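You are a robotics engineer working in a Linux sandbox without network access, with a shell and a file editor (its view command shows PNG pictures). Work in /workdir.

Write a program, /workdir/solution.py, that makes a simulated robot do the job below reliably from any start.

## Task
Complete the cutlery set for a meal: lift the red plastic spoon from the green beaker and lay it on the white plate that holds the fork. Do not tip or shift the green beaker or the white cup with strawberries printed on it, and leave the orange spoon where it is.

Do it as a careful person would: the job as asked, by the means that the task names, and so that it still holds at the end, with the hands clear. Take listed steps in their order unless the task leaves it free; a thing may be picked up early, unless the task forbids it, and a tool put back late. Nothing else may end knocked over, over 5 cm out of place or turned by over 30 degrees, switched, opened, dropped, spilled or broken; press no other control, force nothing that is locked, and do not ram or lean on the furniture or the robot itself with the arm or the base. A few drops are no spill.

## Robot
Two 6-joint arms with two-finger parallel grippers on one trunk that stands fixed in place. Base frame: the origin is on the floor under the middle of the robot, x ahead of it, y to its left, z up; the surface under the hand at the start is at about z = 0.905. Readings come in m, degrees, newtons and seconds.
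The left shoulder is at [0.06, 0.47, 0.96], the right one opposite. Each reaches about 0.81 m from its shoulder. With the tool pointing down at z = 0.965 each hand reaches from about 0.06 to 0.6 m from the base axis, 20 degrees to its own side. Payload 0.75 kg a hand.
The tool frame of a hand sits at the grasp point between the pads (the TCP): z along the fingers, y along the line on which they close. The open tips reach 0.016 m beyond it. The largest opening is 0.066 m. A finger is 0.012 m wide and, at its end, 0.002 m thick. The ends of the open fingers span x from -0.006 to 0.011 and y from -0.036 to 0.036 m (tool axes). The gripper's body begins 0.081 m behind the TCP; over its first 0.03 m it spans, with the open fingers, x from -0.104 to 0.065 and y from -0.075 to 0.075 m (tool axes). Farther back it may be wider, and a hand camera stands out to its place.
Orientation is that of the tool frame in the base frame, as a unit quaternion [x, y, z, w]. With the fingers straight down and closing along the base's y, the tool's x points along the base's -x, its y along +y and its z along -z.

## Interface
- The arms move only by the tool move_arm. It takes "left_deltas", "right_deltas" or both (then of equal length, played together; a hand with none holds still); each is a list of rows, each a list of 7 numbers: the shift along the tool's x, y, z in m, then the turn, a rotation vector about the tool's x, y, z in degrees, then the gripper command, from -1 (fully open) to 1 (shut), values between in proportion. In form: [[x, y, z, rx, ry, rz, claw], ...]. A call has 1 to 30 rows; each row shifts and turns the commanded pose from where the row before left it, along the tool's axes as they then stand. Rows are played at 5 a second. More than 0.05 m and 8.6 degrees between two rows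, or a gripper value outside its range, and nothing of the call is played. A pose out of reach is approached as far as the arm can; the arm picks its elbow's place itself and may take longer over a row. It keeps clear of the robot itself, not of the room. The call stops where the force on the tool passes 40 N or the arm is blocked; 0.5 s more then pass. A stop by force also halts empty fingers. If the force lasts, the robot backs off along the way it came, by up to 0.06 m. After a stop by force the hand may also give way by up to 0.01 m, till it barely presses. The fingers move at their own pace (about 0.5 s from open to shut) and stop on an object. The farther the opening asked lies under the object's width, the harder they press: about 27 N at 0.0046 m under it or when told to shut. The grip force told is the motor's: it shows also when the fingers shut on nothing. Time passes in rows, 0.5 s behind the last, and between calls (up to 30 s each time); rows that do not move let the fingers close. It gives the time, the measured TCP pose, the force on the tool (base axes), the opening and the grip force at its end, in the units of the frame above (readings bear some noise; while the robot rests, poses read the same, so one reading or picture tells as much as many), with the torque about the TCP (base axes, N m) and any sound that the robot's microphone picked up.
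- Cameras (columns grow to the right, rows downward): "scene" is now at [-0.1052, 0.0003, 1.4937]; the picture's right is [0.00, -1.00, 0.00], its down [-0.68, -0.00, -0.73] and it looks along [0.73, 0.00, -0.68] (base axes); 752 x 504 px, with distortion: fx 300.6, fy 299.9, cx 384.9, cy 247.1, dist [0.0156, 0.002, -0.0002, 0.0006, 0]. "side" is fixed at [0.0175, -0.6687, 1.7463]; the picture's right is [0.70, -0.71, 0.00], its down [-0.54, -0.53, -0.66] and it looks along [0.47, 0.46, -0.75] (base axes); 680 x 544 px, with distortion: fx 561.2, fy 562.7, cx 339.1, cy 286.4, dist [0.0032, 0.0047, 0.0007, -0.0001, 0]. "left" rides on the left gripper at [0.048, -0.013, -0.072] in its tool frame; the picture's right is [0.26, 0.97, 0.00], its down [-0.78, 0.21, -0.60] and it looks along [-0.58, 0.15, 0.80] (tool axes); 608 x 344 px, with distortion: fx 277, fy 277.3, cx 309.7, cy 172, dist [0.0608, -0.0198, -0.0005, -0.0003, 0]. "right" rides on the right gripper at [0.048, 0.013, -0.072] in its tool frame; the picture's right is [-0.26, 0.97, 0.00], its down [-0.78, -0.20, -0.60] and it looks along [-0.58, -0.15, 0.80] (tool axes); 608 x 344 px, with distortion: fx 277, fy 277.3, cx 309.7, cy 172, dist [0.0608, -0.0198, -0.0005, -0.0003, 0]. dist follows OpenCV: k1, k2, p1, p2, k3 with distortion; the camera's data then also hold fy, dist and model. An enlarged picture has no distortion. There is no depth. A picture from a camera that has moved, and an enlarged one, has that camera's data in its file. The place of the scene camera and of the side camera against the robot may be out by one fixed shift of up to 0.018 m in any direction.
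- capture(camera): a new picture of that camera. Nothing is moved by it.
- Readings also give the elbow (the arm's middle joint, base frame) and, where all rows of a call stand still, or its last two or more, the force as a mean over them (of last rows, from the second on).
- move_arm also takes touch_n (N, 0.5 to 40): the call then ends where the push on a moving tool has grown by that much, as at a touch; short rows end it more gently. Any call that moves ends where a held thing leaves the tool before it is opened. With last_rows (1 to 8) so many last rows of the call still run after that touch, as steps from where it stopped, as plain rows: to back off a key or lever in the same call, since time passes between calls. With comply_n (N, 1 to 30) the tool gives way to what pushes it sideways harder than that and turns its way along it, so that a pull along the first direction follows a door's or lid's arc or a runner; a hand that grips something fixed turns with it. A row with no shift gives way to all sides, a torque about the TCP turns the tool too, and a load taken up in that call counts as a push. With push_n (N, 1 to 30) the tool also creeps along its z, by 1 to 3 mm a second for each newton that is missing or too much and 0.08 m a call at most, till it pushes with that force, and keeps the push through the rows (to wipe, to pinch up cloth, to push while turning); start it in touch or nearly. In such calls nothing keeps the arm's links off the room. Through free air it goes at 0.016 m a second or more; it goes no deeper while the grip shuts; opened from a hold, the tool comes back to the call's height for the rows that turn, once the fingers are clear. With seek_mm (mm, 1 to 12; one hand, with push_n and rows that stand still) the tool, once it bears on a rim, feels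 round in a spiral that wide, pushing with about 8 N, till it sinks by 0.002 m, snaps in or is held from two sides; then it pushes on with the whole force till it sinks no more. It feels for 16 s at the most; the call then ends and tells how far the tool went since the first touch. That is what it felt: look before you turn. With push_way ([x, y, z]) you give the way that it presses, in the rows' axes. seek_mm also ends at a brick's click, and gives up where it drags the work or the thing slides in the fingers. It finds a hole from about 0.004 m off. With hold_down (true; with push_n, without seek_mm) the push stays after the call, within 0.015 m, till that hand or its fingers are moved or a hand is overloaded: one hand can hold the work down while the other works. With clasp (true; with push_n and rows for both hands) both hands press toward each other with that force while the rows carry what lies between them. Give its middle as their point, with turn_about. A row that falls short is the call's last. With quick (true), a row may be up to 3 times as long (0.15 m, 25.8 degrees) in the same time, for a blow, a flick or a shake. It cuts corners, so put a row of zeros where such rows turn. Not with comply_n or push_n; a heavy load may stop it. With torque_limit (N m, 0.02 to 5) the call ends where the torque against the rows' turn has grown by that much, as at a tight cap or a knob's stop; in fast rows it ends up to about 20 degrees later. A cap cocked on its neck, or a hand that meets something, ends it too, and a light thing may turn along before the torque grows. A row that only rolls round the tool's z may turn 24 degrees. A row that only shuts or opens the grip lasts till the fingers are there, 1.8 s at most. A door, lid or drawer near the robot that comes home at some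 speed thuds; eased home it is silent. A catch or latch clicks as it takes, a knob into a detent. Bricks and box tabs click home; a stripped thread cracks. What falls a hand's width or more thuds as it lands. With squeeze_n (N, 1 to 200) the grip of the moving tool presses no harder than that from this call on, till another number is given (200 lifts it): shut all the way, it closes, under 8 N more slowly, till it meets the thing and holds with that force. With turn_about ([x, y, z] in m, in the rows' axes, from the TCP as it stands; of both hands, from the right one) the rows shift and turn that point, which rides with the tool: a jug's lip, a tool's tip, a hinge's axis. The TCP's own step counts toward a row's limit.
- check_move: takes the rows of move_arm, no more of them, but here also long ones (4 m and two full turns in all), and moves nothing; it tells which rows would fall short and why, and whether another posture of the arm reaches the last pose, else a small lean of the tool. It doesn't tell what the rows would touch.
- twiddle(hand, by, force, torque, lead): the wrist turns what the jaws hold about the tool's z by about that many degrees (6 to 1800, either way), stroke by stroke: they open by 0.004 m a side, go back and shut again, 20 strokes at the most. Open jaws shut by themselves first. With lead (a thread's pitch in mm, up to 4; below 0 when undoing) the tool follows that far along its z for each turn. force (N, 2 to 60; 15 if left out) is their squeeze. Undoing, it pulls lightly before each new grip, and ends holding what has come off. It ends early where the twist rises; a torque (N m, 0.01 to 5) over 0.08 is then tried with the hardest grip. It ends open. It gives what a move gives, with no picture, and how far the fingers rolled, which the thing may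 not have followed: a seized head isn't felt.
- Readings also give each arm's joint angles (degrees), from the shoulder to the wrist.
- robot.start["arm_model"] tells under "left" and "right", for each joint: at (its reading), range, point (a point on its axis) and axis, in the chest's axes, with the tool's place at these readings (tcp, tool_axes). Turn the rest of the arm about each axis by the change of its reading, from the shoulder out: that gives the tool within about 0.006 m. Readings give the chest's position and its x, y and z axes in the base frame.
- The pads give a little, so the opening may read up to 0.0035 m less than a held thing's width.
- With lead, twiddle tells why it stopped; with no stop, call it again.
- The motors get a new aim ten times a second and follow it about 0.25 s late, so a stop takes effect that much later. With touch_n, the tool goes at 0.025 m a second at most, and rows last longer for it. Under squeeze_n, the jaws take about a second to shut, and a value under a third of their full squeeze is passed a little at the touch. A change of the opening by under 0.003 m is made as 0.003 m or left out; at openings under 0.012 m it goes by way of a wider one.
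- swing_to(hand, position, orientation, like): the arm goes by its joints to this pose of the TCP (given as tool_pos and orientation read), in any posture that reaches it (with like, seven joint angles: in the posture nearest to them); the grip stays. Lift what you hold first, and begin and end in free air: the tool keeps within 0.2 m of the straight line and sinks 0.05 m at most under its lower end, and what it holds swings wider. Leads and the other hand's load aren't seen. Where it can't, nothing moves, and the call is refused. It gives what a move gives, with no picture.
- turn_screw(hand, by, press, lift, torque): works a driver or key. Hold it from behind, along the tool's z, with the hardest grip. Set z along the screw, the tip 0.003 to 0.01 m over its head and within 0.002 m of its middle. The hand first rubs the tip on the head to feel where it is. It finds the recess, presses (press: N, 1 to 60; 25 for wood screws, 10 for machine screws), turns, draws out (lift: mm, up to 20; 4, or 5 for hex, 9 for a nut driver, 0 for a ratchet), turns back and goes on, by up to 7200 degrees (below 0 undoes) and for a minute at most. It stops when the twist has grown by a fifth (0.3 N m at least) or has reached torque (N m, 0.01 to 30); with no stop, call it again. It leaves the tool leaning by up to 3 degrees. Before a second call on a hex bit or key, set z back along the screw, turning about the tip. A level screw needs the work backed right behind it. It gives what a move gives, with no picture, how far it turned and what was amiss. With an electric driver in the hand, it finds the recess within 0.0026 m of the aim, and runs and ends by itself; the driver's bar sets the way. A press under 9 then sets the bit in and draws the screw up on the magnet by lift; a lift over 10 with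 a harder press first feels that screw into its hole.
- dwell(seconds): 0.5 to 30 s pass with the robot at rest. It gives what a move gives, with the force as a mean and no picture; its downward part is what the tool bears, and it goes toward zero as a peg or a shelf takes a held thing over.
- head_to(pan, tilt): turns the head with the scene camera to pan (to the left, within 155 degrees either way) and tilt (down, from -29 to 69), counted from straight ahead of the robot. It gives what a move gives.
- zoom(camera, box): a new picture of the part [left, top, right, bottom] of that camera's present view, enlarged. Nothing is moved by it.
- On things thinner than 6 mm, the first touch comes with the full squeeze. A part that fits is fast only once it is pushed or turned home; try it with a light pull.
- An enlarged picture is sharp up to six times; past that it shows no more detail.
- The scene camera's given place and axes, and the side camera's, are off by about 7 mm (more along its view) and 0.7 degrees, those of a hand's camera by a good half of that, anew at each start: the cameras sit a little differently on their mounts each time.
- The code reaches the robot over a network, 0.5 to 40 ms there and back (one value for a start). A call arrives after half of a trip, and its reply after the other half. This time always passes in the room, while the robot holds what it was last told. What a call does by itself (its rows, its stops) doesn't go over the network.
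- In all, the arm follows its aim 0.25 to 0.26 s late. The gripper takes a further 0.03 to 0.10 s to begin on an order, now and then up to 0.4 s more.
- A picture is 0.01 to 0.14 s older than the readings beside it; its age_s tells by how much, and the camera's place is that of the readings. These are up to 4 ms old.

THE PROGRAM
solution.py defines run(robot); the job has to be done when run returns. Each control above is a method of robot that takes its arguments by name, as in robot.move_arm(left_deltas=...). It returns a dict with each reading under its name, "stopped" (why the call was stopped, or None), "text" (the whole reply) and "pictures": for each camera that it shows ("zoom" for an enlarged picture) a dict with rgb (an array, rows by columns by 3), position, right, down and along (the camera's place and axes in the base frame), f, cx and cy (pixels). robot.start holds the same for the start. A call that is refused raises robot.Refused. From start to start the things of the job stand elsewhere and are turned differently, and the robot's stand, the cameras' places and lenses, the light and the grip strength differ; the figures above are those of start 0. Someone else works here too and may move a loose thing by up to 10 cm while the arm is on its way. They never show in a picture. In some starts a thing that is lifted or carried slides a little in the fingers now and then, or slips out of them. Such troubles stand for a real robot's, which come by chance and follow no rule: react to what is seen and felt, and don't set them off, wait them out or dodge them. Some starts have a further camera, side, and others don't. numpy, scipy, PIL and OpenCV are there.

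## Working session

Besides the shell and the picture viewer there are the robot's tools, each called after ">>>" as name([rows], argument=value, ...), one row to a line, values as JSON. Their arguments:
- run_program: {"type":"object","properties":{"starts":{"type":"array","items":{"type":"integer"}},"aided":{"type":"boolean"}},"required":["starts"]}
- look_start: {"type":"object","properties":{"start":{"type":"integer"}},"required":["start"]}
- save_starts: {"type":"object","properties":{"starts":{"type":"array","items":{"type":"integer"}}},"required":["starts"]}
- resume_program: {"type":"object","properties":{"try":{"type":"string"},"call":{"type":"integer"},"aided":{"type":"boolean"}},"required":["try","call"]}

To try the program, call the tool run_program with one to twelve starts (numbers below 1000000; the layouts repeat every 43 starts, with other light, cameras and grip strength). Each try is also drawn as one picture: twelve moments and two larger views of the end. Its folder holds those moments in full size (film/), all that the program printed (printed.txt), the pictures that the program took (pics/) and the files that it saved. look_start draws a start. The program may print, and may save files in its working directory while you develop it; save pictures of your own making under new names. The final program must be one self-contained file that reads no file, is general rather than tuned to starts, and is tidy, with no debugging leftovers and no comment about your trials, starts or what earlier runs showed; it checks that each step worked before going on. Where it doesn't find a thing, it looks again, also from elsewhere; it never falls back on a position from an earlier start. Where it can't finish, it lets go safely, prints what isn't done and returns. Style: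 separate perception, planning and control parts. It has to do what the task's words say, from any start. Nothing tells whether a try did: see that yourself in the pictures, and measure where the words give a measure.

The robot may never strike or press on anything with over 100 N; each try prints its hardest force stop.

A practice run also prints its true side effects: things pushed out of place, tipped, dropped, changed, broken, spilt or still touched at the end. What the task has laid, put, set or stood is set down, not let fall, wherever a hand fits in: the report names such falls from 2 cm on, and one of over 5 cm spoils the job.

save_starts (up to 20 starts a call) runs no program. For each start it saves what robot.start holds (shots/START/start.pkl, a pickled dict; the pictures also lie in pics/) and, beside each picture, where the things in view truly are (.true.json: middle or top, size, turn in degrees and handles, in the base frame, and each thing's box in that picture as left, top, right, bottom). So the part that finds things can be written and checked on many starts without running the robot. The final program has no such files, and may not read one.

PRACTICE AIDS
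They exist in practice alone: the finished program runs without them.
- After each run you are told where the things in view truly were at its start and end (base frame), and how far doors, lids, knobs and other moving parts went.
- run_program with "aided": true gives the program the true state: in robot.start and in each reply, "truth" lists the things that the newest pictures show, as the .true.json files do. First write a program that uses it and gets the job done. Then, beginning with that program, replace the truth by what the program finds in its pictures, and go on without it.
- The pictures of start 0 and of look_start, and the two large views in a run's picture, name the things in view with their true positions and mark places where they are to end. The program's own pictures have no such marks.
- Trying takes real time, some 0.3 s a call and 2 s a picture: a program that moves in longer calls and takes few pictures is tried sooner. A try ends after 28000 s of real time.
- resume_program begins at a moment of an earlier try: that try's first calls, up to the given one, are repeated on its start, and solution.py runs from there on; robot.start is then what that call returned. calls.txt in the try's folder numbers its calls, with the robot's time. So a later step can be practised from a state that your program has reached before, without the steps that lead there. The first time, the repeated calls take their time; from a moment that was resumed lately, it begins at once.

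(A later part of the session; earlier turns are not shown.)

>>> run_program(starts=[500,501,502,503,504,505,506,507,508,509,510,511])

```text
start 500: the program ran to its end; ended at 63 s after 51 calls; force stops 0; side effects: none; picture: runs/026_start500/film.png
truly, at the start (base frame, m): baby spoon middle [0.568, 0.004, 0.993], turned -173.0 degrees; dinner plate middle [0.61, 0.15, 0.914], turned 90.0 degrees; green beaker middle [0.572, -0.033, 0.948], turned -173.0 degrees; strawberry print pot middle [0.6, -0.323, 0.955], turned -64.0 degrees; fork middle [0.574, 0.198, 0.919], turned 89.0 degrees; baby spoon middle [0.575, -0.335, 0.977], turned -64.0 degrees
truly, at the end (base frame, m): baby spoon middle [0.623, 0.14, 0.914], turned -87.0 degrees; dinner plate middle [0.61, 0.15, 0.914], turned 90.0 degrees; green beaker middle [0.572, -0.033, 0.948], turned -173.0 degrees; strawberry print pot middle [0.6, -0.323, 0.955], turned -64.0 degrees; baby spoon middle [0.575, -0.335, 0.977], turned -64.0 degrees; used green bowl middle [0.34, -0.86, 0.936], turned 130.0 degrees
truly, parts that move: thermometer power button slides from 0 (shut) to 3 (open) mm: -0 at the start, -0 to -0 on the way, -0 at the end; top end bench drawer slides from 0 (shut) to 380 (open) mm: 0 at the start, 0 to 0 on the way, 0 at the end; dial turns from 0 (shut) to 355 (open) degrees: 0 at the start, 0 to 0 on the way, 0 at the end
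The red spoon lies on the plate.

start 501: the program ran to its end; ended at 55 s after 48 calls; force stops 0; side effects: none; picture: runs/026_start501/film.png
truly, at the start (base frame, m): baby spoon middle [0.433, -0.027, 0.993], turned -105.0 degrees; dinner plate middle [0.56, 0.2, 0.914], turned 90.0 degrees; green beaker middle [0.469, -0.036, 0.948], turned -105.0 degrees; strawberry print pot middle [0.482, -0.198, 0.955], turned 42.0 degrees; used green bowl middle [0.29, -0.81, 0.936], turned 130.0 degrees; fork middle [0.524, 0.248, 0.919], turned 89.0 degrees; batter jug middle [0.756, -0.6, 0.965], turned -100.0 degrees; measuring jug middle [0.742, -0.82, 0.975], turned 150.0 degrees; baby spoon middle [0.501, -0.219, 0.977], turned 42.0 degrees
truly, at the end (base frame, m): baby spoon middle [0.557, 0.181, 0.913], turned -95.0 degrees; dinner plate middle [0.56, 0.2, 0.914], turned 90.0 degrees; green beaker middle [0.469, -0.036, 0.948], turned -104.0 degrees; strawberry print pot middle [0.482, -0.198, 0.955], turned 42.0 degrees; baby spoon middle [0.501, -0.219, 0.977], turned 42.0 degrees; used green bowl middle [0.29, -0.81, 0.936], turned 130.0 degrees; fork middle [0.524, 0.248, 0.919], turned 89.0 degrees; dishwasher power button middle [0.162, -0.69, 0.771], slid to -0.0 (shut 0.0, open 0.002)
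truly, parts that move: dishwasher power button slides from 0 (shut) to 2 (open) mm: -0 at the start, -0 to -0 on the way, -0 at the end; thermometer power button slides from 0 (shut) to 3 (open) mm: -0 at the start, -0 to -0 on the way, -0 at the end; top end bench drawer slides from 0 (shut) to 380 (open) mm: 0 at the start, 0 to 0 on the way, 0 at the end; dial turns from 0 (shut) to 355 (open) degrees: 0 at the start, 0 to 0 on the way, 0 at the end
The red spoon lies on the plate.

start 502: the program ran to its end; ended at 71 s after 51 calls; force stops 0; side effects: none; picture: runs/026_start502/film.png
truly, at the start (base frame, m): baby spoon middle [0.513, -0.047, 0.993], turned 129.0 degrees; dinner plate middle [0.56, 0.2, 0.914], turned 90.0 degrees; green beaker middle [0.484, -0.07, 0.948], turned 129.0 degrees; strawberry print pot middle [0.618, -0.135, 0.955], turned 84.0 degrees; used green bowl middle [0.29, -0.81, 0.936], turned 130.0 degrees; fork middle [0.524, 0.248, 0.919], turned 89.0 degrees; blender speed dial middle [0.22, -0.947, 0.99], turned to 0.0 degrees (shut 0.0, open 120.0); dishwasher power button middle [0.162, -0.69, 0.771], slid to -0.0 (shut 0.0, open 0.002); blender jug middle [0.195, -1.04, 1.158], turned -180.0 degrees; used side plate middle [0.04, -0.85, 0.914], turned 130.0 degrees; blender middle [0.22, -1.04, 0.98], turned -180.0 degrees; dishwasher program dial middle [0.102, -0.681, 0.777], turned to 0.0 degrees (shut 0.0, open 240.0); batter jug middle [0.756, -0.6, 0.965], turned -100.0 degrees; measuring jug middle [0.742, -0.82, 0.975], turned 150.0 degrees
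truly, at the end (base frame, m): baby spoon middle [0.562, 0.176, 0.913], turned 83.0 degrees; dinner plate middle [0.56, 0.2, 0.914], turned 90.0 degrees; green beaker middle [0.484, -0.07, 0.948], turned 129.0 degrees; strawberry print pot middle [0.618, -0.135, 0.955], turned 84.0 degrees; used green bowl middle [0.29, -0.81, 0.936], turned 130.0 degrees; fork middle [0.524, 0.248, 0.919], turned 89.0 degrees; dishwasher power button middle [0.162, -0.69, 0.771], slid to -0.0 (shut 0.0, open 0.002); dishwasher program dial middle [0.102, -0.681, 0.777], turned to 0.0 degrees (shut 0.0, open 240.0)
truly, parts that move: blender speed dial turns from 0 (shut) to 120 (open) degrees: 0 at the start, 0 to 0 on the way, 0 at the end; dishwasher power button slides from 0 (shut) to 2 (open) mm: -0 at the start, -0 to -0 on the way, -0 at the end; dishwasher program dial turns from 0 (shut) to 240 (open) degrees: 0 at the start, 0 to 0 on the way, 0 at the end; thermometer power button slides from 0 (shut) to 3 (open) mm: -0 at the start, -0 to -0 on the way, -0 at the end; dial turns from 0 (shut) to 355 (open) degrees: 0 at the start, 0 to 0 on the way, 0 at the end; top end bench drawer slides from 0 (shut) to 380 (open) mm: 0 at the start, 0 to 0 on the way, 0 at the end
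The red spoon lies on the plate.

start 503: the program ran to its end; ended at 105 s after 76 calls; force stops 0; side effects: none; picture: runs/026_start503/film.png
truly, at the start (base frame, m): baby spoon middle [0.486, -0.013, 0.993], turned 153.0 degrees; dinner plate middle [0.56, 0.2, 0.914], turned 90.0 degrees; green beaker middle [0.469, -0.046, 0.948], turned 153.0 degrees; strawberry print pot middle [0.587, -0.315, 0.955], turned -138.0 degrees; used green bowl middle [0.29, -0.81, 0.936], turned 130.0 degrees; fork middle [0.524, 0.248, 0.919], turned 89.0 degrees; blender speed dial middle [0.22, -0.947, 0.99], turned to 0.0 degrees (shut 0.0, open 120.0); dishwasher power button middle [0.162, -0.69, 0.771], slid to -0.0 (shut 0.0, open 0.002); dishwasher program dial middle [0.102, -0.681, 0.777], turned to 0.0 degrees (shut 0.0, open 240.0); blender middle [0.22, -1.04, 0.98], turned -180.0 degrees; used side plate middle [0.04, -0.85, 0.914], turned 130.0 degrees; batter jug middle [0.756, -0.6, 0.965], turned -100.0 degrees; measuring jug middle [0.742, -0.82, 0.975], turned 150.0 degrees; baby spoon middle [0.568, -0.294, 0.977], turned -138.0 degrees
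truly, at the end (base frame, m): baby spoon middle [0.56, 0.188, 0.912], turned -87.0 degrees; dinner plate middle [0.56, 0.2, 0.914], turned 90.0 degrees; green beaker middle [0.469, -0.046, 0.948], turned 153.0 degrees; strawberry print pot middle [0.587, -0.315, 0.955], turned -138.0 degrees; baby spoon middle [0.568, -0.294, 0.977], turned -138.0 degrees; fork middle [0.524, 0.248, 0.919], turned 89.0 degrees; used green bowl middle [0.29, -0.81, 0.936], turned 130.0 degrees; dishwasher power button middle [0.162, -0.69, 0.771], slid to -0.0 (shut 0.0, open 0.002)
truly, parts that move: blender speed dial turns from 0 (shut) to 120 (open) degrees: 0 at the start, 0 to 0 on the way, 0 at the end; dishwasher power button slides from 0 (shut) to 2 (open) mm: -0 at the start, -0 to -0 on the way, -0 at the end; dishwasher program dial turns from 0 (shut) to 240 (open) degrees: 0 at the start, 0 to 0 on the way, 0 at the end; inner bench cabinet drawer slides from 0 (shut) to 380 (open) mm: 0 at the start, 0 to 0 on the way, 0 at the end; thermometer power button slides from 0 (shut) to 3 (open) mm: -0 at the start, -0 to -0 on the way, -0 at the end; top end bench drawer slides from 0 (shut) to 380 (open) mm: 0 at the start, 0 to 0 on the way, 0 at the end; dial turns from 0 (shut) to 355 (open) degrees: 0 at the start, 0 to 0 on the way, 0 at the end
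The red spoon lies on the plate.

start 504: the program ran to its end; ended at 96 s after 72 calls; force stops 0; side effects: none; picture: runs/026_start504/film.png
truly, at the start (base frame, m): baby spoon middle [0.645, -0.051, 0.993], turned 107.0 degrees; dinner plate middle [0.56, 0.15, 0.914], turned 90.0 degrees; green beaker middle [0.61, -0.062, 0.948], turned 107.0 degrees; strawberry print pot middle [0.474, -0.332, 0.955], turned -179.0 degrees; used green bowl middle [0.29, -0.86, 0.936], turned 130.0 degrees; fork middle [0.524, 0.198, 0.919], turned 89.0 degrees; baby spoon middle [0.474, -0.304, 0.977], turned -179.0 degrees; batter jug middle [0.756, -0.65, 0.965], turned -100.0 degrees
truly, at the end (base frame, m): baby spoon middle [0.551, 0.131, 0.914], turned -94.0 degrees; dinner plate middle [0.56, 0.15, 0.914], turned 90.0 degrees; green beaker middle [0.61, -0.062, 0.948], turned 107.0 degrees; strawberry print pot middle [0.474, -0.332, 0.955], turned -179.0 degrees; baby spoon middle [0.474, -0.304, 0.977], turned -179.0 degrees; fork middle [0.524, 0.198, 0.919], turned 89.0 degrees; used green bowl middle [0.29, -0.86, 0.936], turned 130.0 degrees
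truly, parts that move: inner bench cabinet drawer slides from 0 (shut) to 380 (open) mm: 0 at the start, 0 to 0 on the way, 0 at the end; thermometer power button slides from 0 (shut) to 3 (open) mm: -0 at the start, -0 to -0 on the way, -0 at the end; top end bench drawer slides from 0 (shut) to 380 (open) mm: 0 at the start, 0 to 0 on the way, 0 at the end; dial turns from 0 (shut) to 355 (open) degrees: 0 at the start, 0 to 0 on the way, 0 at the end
The red spoon lies on the plate.

start 505: the program ran to its end; ended at 102 s after 70 calls; force stops 0; side effects: none; picture: runs/026_start505/film.png
truly, at the start (base frame, m): baby spoon middle [0.495, -0.172, 0.993], turned -97.0 degrees; dinner plate middle [0.56, 0.2, 0.914], turned 90.0 degrees; green beaker middle [0.532, -0.177, 0.948], turned -97.0 degrees; strawberry print pot middle [0.521, -0.309, 0.955], turned 53.0 degrees; used green bowl middle [0.29, -0.81, 0.936], turned 130.0 degrees; fork middle [0.524, 0.248, 0.919], turned 89.0 degrees
truly, at the end (base frame, m): baby spoon middle [0.558, 0.183, 0.913], turned 90.0 degrees; dinner plate middle [0.56, 0.2, 0.914], turned 90.0 degrees; green beaker middle [0.532, -0.177, 0.948], turned -97.0 degrees; strawberry print pot middle [0.521, -0.309, 0.955], turned 53.0 degrees; baby spoon middle [0.544, -0.326, 0.977], turned 53.0 degrees; fork middle [0.524, 0.248, 0.919], turned 89.0 degrees; used green bowl middle [0.29, -0.81, 0.936], turned 130.0 degrees; dishwasher power button middle [0.162, -0.69, 0.771], slid to -0.0 (shut 0.0, open 0.002)
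truly, parts that move: dishwasher power button slides from 0 (shut) to 2 (open) mm: -0 at the start, -0 to -0 on the way, -0 at the end; inner bench cabinet drawer slides from 0 (shut) to 380 (open) mm: 0 at the start, 0 to 0 on the way, 0 at the end; thermometer power button slides from 0 (shut) to 3 (open) mm: -0 at the start, -0 to -0 on the way, -0 at the end; top end bench drawer slides from 0 (shut) to 380 (open) mm: 0 at the start, 0 to 0 on the way, 0 at the end; dial turns from 0 (shut) to 355 (open) degrees: 0 at the start, 0 to 0 on the way, 0 at the end
The red spoon lies on the plate.

start 506: the program ran to its end; ended at 97 s after 68 calls; force stops 0; side effects: none; picture: runs/026_start506/film.png
truly, at the start (base frame, m): baby spoon middle [0.552, -0.1, 0.993], turned 2.0 degrees; dinner plate middle [0.61, 0.2, 0.914], turned 90.0 degrees; green beaker middle [0.551, -0.063, 0.948], turned 2.0 degrees; strawberry print pot middle [0.664, -0.216, 0.955], turned -110.0 degrees; used green bowl middle [0.34, -0.81, 0.936], turned 130.0 degrees; blender speed dial middle [0.27, -0.947, 0.99], turned to 0.0 degrees (shut 0.0, open 120.0); dishwasher power button middle [0.212, -0.69, 0.771], slid to -0.0 (shut 0.0, open 0.002); used side plate middle [0.09, -0.85, 0.914], turned 130.0 degrees; blender jug middle [0.245, -1.04, 1.158], turned -180.0 degrees; dishwasher program dial middle [0.152, -0.681, 0.777], turned to 0.0 degrees (shut 0.0, open 240.0); blender middle [0.27, -1.04, 0.98], turned -180.0 degrees; fork middle [0.574, 0.248, 0.919], turned 89.0 degrees
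truly, at the end (base frame, m): baby spoon middle [0.61, 0.177, 0.913], turned 89.0 degrees; dinner plate middle [0.61, 0.2, 0.914], turned 90.0 degrees; green beaker middle [0.551, -0.063, 0.948], turned 2.0 degrees; strawberry print pot middle [0.664, -0.216, 0.955], turned -110.0 degrees; used green bowl middle [0.34, -0.81, 0.936], turned 130.0 degrees; fork middle [0.574, 0.248, 0.919], turned 89.0 degrees; dishwasher power button middle [0.212, -0.69, 0.771], slid to -0.0 (shut 0.0, open 0.002); dishwasher program dial middle [0.152, -0.681, 0.777], turned to 0.0 degrees (shut 0.0, open 240.0)
truly, parts that move: blender speed dial turns from 0 (shut) to 120 (open) degrees: 0 at the start, 0 to 0 on the way, 0 at the end; dishwasher power button slides from 0 (shut) to 2 (open) mm: -0 at the start, -0 to -0 on the way, -0 at the end; dishwasher program dial turns from 0 (shut) to 240 (open) degrees: 0 at the start, 0 to 0 on the way, 0 at the end; inner bench cabinet drawer slides from 0 (shut) to 380 (open) mm: 0 at the start, 0 to 0 on the way, 0 at the end; thermometer power button slides from 0 (shut) to 3 (open) mm: -0 at the start, -0 to -0 on the way, -0 at the end; top end bench drawer slides from 0 (shut) to 380 (open) mm: 0 at the start, 0 to 0 on the way, 0 at the end; dial turns from 0 (shut) to 355 (open) degrees: 0 at the start, 0 to 0 on the way, 0 at the end
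The red spoon lies on the plate.

start 507: the program ran to its end; ended at 100 s after 70 calls; force stops 0; side effects: none; picture: runs/026_start507/film.png
truly, at the start (base frame, m): baby spoon middle [0.666, -0.064, 0.993], turned 50.0 degrees; dinner plate middle [0.56, 0.15, 0.914], turned 90.0 degrees; green beaker middle [0.638, -0.04, 0.948], turned 50.0 degrees; strawberry print pot middle [0.489, -0.333, 0.955], turned 151.0 degrees; fork middle [0.524, 0.198, 0.919], turned 89.0 degrees; baby spoon middle [0.503, -0.308, 0.977], turned 151.0 degrees
truly, at the end (base frame, m): baby spoon middle [0.546, 0.118, 0.915], turned -99.0 degrees; dinner plate middle [0.56, 0.15, 0.914], turned 90.0 degrees; green beaker middle [0.638, -0.04, 0.948], turned 50.0 degrees; strawberry print pot middle [0.489, -0.333, 0.955], turned 151.0 degrees; baby spoon middle [0.503, -0.308, 0.977], turned 151.0 degrees; fork middle [0.524, 0.198, 0.919], turned 89.0 degrees; used green bowl middle [0.29, -0.86, 0.936], turned 130.0 degrees
truly, parts that move: inner bench cabinet drawer slides from 0 (shut) to 380 (open) mm: 0 at the start, 0 to 0 on the way, 0 at the end; salad spinner lid turns from 0 (shut) to 100 (open) degrees: -0 at the start, -0 to -0 on the way, -0 at the end; salad spinner crank turns from 0 (shut) to 360 (open) degrees: 0 at the start, 0 to 0 on the way, 0 at the end; thermometer power button slides from 0 (shut) to 3 (open) mm: -0 at the start, -0 to -0 on the way, -0 at the end; top end bench drawer slides from 0 (shut) to 380 (open) mm: 0 at the start, 0 to 0 on the way, 0 at the end; dial turns from 0 (shut) to 355 (open) degrees: 0 at the start, 0 to 0 on the way, 0 at the end
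The red spoon lies on the plate.

start 508: the program ran to its end; ended at 55 s after 48 calls; force stops 0; side effects: none; picture: runs/026_start508/film.png
truly, at the start (base frame, m): baby spoon middle [0.439, -0.062, 0.993], turned -158.0 degrees; dinner plate middle [0.56, 0.15, 0.914], turned 90.0 degrees; green beaker middle [0.453, -0.096, 0.948], turned -158.0 degrees; strawberry print pot middle [0.624, -0.343, 0.955], turned -119.0 degrees; used green bowl middle [0.29, -0.86, 0.936], turned 130.0 degrees; fork middle [0.524, 0.198, 0.919], turned 89.0 degrees; dishwasher power button middle [0.162, -0.74, 0.771], slid to -0.0 (shut 0.0, open 0.002); dishwasher program dial middle [0.102, -0.731, 0.777], turned to 0.0 degrees (shut 0.0, open 240.0); used side plate middle [0.04, -0.9, 0.914], turned 130.0 degrees; batter jug middle [0.756, -0.65, 0.965], turned -100.0 degrees
truly, at the end (base frame, m): baby spoon middle [0.559, 0.138, 0.912], turned -88.0 degrees; dinner plate middle [0.56, 0.15, 0.914], turned 90.0 degrees; green beaker middle [0.453, -0.096, 0.948], turned -157.0 degrees; strawberry print pot middle [0.624, -0.343, 0.955], turned -119.0 degrees; baby spoon middle [0.599, -0.329, 0.977], turned -119.0 degrees; fork middle [0.524, 0.198, 0.919], turned 89.0 degrees; used green bowl middle [0.29, -0.86, 0.936], turned 130.0 degrees
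truly, parts that move: dishwasher power button slides from 0 (shut) to 2 (open) mm: -0 at the start, -0 to -0 on the way, -0 at the end; dishwasher program dial turns from 0 (shut) to 240 (open) degrees: 0 at the start, 0 to 0 on the way, 0 at the end; top end bench drawer slides from 0 (shut) to 380 (open) mm: 0 at the start, 0 to 0 on the way, 0 at the end; thermometer power button slides from 0 (shut) to 3 (open) mm: -0 at the start, -0 to -0 on the way, -0 at the end; dial turns from 0 (shut) to 355 (open) degrees: 0 at the start, 0 to 0 on the way, 0 at the end
The red spoon lies on the plate.

start 509: the program ran to its end; ended at 103 s after 73 calls; force stops 0; side effects: none; picture: runs/026_start509/film.png
truly, at the start (base frame, m): baby spoon middle [0.658, -0.186, 0.993], turned -65.0 degrees; dinner plate middle [0.61, 0.15, 0.914], turned 90.0 degrees; green beaker middle [0.692, -0.171, 0.948], turned -65.0 degrees; strawberry print pot middle [0.569, -0.354, 0.955], turned -3.0 degrees; used green bowl middle [0.34, -0.86, 0.936], turned 130.0 degrees; dishwasher power button middle [0.212, -0.74, 0.771], slid to -0.0 (shut 0.0, open 0.002); dishwasher program dial middle [0.152, -0.731, 0.777], turned to 0.0 degrees (shut 0.0, open 240.0); fork middle [0.574, 0.198, 0.919], turned 89.0 degrees; blender middle [0.27, -1.09, 0.98], turned -180.0 degrees
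truly, at the end (base frame, m): baby spoon middle [0.612, 0.141, 0.912], turned 90.0 degrees; dinner plate middle [0.61, 0.15, 0.914], turned 90.0 degrees; green beaker middle [0.692, -0.171, 0.948], turned -65.0 degrees; strawberry print pot middle [0.569, -0.354, 0.955], turned -3.0 degrees; baby spoon middle [0.567, -0.382, 0.977], turned -3.0 degrees; used green bowl middle [0.34, -0.86, 0.936], turned 130.0 degrees
truly, parts that move: dishwasher power button slides from 0 (shut) to 2 (open) mm: -0 at the start, -0 to -0 on the way, -0 at the end; dishwasher program dial turns from 0 (shut) to 240 (open) degrees: 0 at the start, 0 to 0 on the way, 0 at the end; inner bench cabinet drawer slides from 0 (shut) to 380 (open) mm: 0 at the start, 0 to 0 on the way, 0 at the end; thermometer power button slides from 0 (shut) to 3 (open) mm: -0 at the start, -0 to -0 on the way, -0 at the end; dial turns from 0 (shut) to 355 (open) degrees: 0 at the start, 0 to 0 on the way, 0 at the end; top end bench drawer slides from 0 (shut) to 380 (open) mm: 0 at the start, 0 to 0 on the way, 0 at the end; label maker print button slides from 0 (shut) to 3 (open) mm: -0 at the start, -0 to -0 on the way, -0 at the end
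The red spoon lies on the plate.

start 510: the program ran to its end; ended at 57 s after 50 calls; force stops 0; side effects: none; picture: runs/026_start510/film.png
truly, at the start (base frame, m): baby spoon middle [0.516, -0.035, 0.993], turned -167.0 degrees; dinner plate middle [0.56, 0.2, 0.914], turned 90.0 degrees; green beaker middle [0.525, -0.071, 0.948], turned -167.0 degrees; strawberry print pot middle [0.593, -0.191, 0.955], turned 168.0 degrees; used green bowl middle [0.29, -0.81, 0.936], turned 130.0 degrees; fork middle [0.524, 0.248, 0.919], turned 89.0 degrees; dishwasher power button middle [0.162, -0.69, 0.771], slid to -0.0 (shut 0.0, open 0.002); used side plate middle [0.04, -0.85, 0.914], turned 130.0 degrees; blender middle [0.22, -1.04, 0.98], turned -180.0 degrees; dishwasher program dial middle [0.102, -0.681, 0.777], turned to 0.0 degrees (shut 0.0, open 240.0); batter jug middle [0.757, -0.6, 0.965], turned -100.0 degrees; measuring jug middle [0.743, -0.82, 0.975], turned 150.0 degrees
truly, at the end (base frame, m): baby spoon middle [0.554, 0.183, 0.913], turned -91.0 degrees; dinner plate middle [0.56, 0.2, 0.914], turned 90.0 degrees; green beaker middle [0.525, -0.071, 0.948], turned -167.0 degrees; strawberry print pot middle [0.593, -0.191, 0.955], turned 168.0 degrees; used green bowl middle [0.29, -0.81, 0.936], turned 130.0 degrees; fork middle [0.524, 0.248, 0.919], turned 89.0 degrees; dishwasher power button middle [0.162, -0.69, 0.771], slid to -0.0 (shut 0.0, open 0.002); dishwasher program dial middle [0.102, -0.681, 0.777], turned to 0.0 degrees (shut 0.0, open 240.0)
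truly, parts that move: dishwasher power button slides from 0 (shut) to 2 (open) mm: -0 at the start, -0 to -0 on the way, -0 at the end; dishwasher program dial turns from 0 (shut) to 240 (open) degrees: 0 at the start, 0 to 0 on the way, 0 at the end; thermometer power button slides from 0 (shut) to 3 (open) mm: -0 at the start, -0 to -0 on the way, -0 at the end; top end bench drawer slides from 0 (shut) to 380 (open) mm: 0 at the start, 0 to 0 on the way, 0 at the end; dial turns from 0 (shut) to 355 (open) degrees: 0 at the start, 0 to 0 on the way, 0 at the end
The red spoon lies on the plate.

start 511: the program ran to its end; ended at 109 s after 80 calls; force stops 0; side effects: none; picture: runs/026_start511/film.png
truly, at the start (base frame, m): baby spoon middle [0.664, -0.091, 0.993], turned 68.0 degrees; dinner plate middle [0.61, 0.15, 0.914], turned 90.0 degrees; green beaker middle [0.63, -0.077, 0.948], turned 68.0 degrees; strawberry print pot middle [0.557, -0.296, 0.955], turned -88.0 degrees; used green bowl middle [0.34, -0.86, 0.936], turned 130.0 degrees; blender speed dial middle [0.27, -0.997, 0.99], turned to 0.0 degrees (shut 0.0, open 120.0); dishwasher power button middle [0.212, -0.74, 0.771], slid to -0.0 (shut 0.0, open 0.002); fork middle [0.574, 0.198, 0.919], turned 89.0 degrees; used side plate middle [0.09, -0.9, 0.914], turned 130.0 degrees; dishwasher program dial middle [0.152, -0.731, 0.777], turned to 0.0 degrees (shut 0.0, open 240.0); blender middle [0.27, -1.09, 0.98], turned -180.0 degrees
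truly, at the end (base frame, m): baby spoon middle [0.613, 0.137, 0.913], turned -90.0 degrees; dinner plate middle [0.61, 0.15, 0.914], turned 90.0 degrees; green beaker middle [0.63, -0.077, 0.948], turned 69.0 degrees; strawberry print pot middle [0.557, -0.296, 0.955], turned -88.0 degrees; baby spoon middle [0.529, -0.297, 0.977], turned -88.0 degrees; used green bowl middle [0.34, -0.86, 0.936], turned 130.0 degrees
truly, parts that move: blender speed dial turns from 0 (shut) to 120 (open) degrees: 0 at the start, 0 to 0 on the way, 0 at the end; dishwasher power button slides from 0 (shut) to 2 (open) mm: -0 at the start, -0 to -0 on the way, -0 at the end; dishwasher program dial turns from 0 (shut) to 240 (open) degrees: 0 at the start, 0 to 0 on the way, 0 at the end; inner bench cabinet drawer slides from 0 (shut) to 380 (open) mm: 0 at the start, 0 to 0 on the way, 0 at the end; thermometer power button slides from 0 (shut) to 3 (open) mm: -0 at the start, -0 to -0 on the way, -0 at the end; top end bench drawer slides from 0 (shut) to 380 (open) mm: 0 at the start, 0 to 0 on the way, 0 at the end; dial turns from 0 (shut) to 355 (open) degrees: 0 at the start, 0 to 0 on the way, 0 at the end
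The red spoon lies on the plate.
```

```bash
cd /workdir && cat dev/ends.py; ls runs/026_start500 runs/026_start500/film runs/026_start500/pics
```

```text
import sys,glob,cv2,numpy as np,pickle
sys.path.insert(0,'dev'); from main import *
ims=[]
for d in sys.argv[1:]:
    s,L=pickle.load(open(d+'/log.pkl','rb')); z=[r['pictures']['zoom'] for n,k,r in L if n=='zoom'][-1]
    v=View(z); c=v.project(np.array([[.8,.4,.93],[.42,-.42,.93],[.42,.4,.93]])); im=np.ascontiguousarray(z['rgb'][...,::-1])
    H,W=im.shape[:2]; im=cv2.resize(im,(640,int(H*640/W)),interpolation=cv2.INTER_AREA); h=im.shape[0]; im=im[max(0,h//2-125):h//2+125]
    im=cv2.copyMakeBorder(im,0,250-im.shape[0],0,0,0); cv2.putText(im,d.split('/')[-1],(4,14),0,.5,(0,255,255),1); ims.append(im)
while len(ims)%2: ims.append(ims[0]*0)
cv2.imwrite('dev/m1.png',np.vstack([np.hstack(ims[k:k+2]) for k in range(0,len(ims),2)]))
runs/026_start500:
calls.txt
film
film.png
pics
printed.txt
solution.py

runs/026_start500/film:
00_0s.png
01_5s.png
02_13s.png
03_13s.png
04_19s.png
05_30s.png
06_35s.png
07_42s.png
08_47s.png
09_53s.png
10_63s.png
11_63s.png

runs/026_start500/pics:
000_left.json
000_left.png
000_right.json
000_right.png
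000_scene.json
000_scene.png
000_side.json
000_side.png
005_scene.json
005_scene.png
006_zoom.json
006_zoom.png
009_left.json
009_left.png
010_scene.json
010_scene.png
011_zoom.json
011_zoom.png
014_left.json
014_left.png
020_left.json
020_left.png
027_left.json
027_left.png
034_left.json
034_left.png
037_left.json
037_left.png
038_scene.json
038_scene.png
039_zoom.json
039_zoom.png
040_left.json
040_left.png
060_scene.json
060_scene.png
061_zoom.json
061_zoom.png
```

View /workdir/runs/026_start511/film.png

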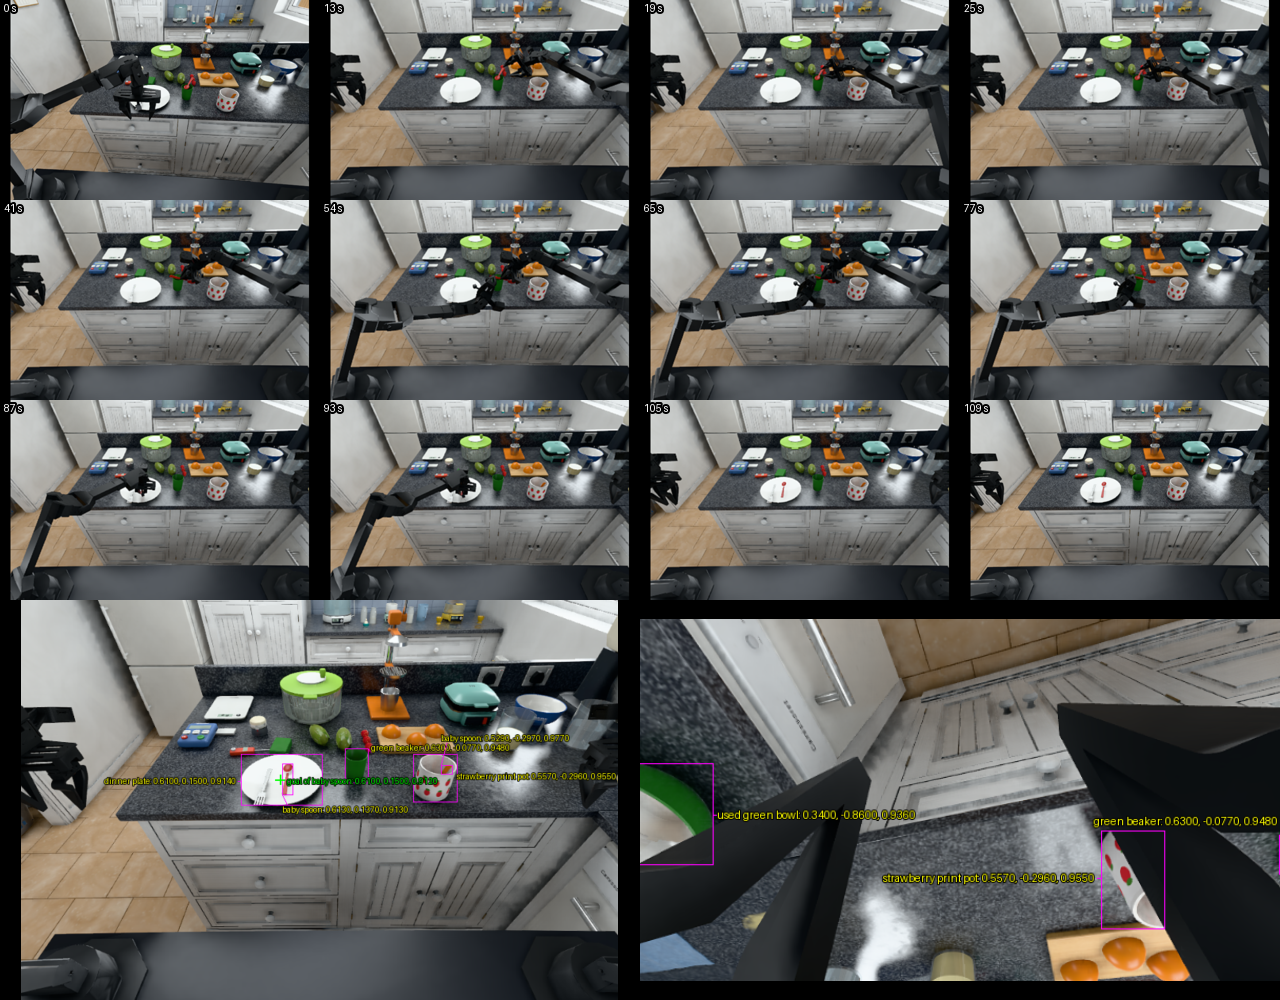

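```bash
cd /workdir && cat > dev/ends2.py <<'EOF'
import sys,glob,cv2,numpy as np
ims=[]
for d in sys.argv[2:]:
    im=cv2.imread(sorted(glob.glob(d+'/pics/*_zoom.png'))[-1])
    H,W=im.shape[:2]; im=cv2.resize(im,(640,int(H*640/W)),interpolation=cv2.INTER_AREA); h=im.shape[0]; im=im[max(0,h//2-115):h//2+115]
    im=cv2.copyMakeBorder(im,0,230-im.shape[0],0,0,0); cv2.putText(im,d.split('/')[-1],(4,14),0,.5,(0,255,255),1); ims.append(im)
while len(ims)%2: ims.append(ims[0]*0)
cv2.imwrite(sys.argv[1],np.vstack([np.hstack(ims[k:k+2]) for k in range(0,len(ims),2)]))
EOF
python3 dev/ends2.py dev/ends_026.png runs/026_start5*; cat runs/026_*/printed.txt | sort | uniq -c
```

```text
     12 The red spoon lies on the plate.
```

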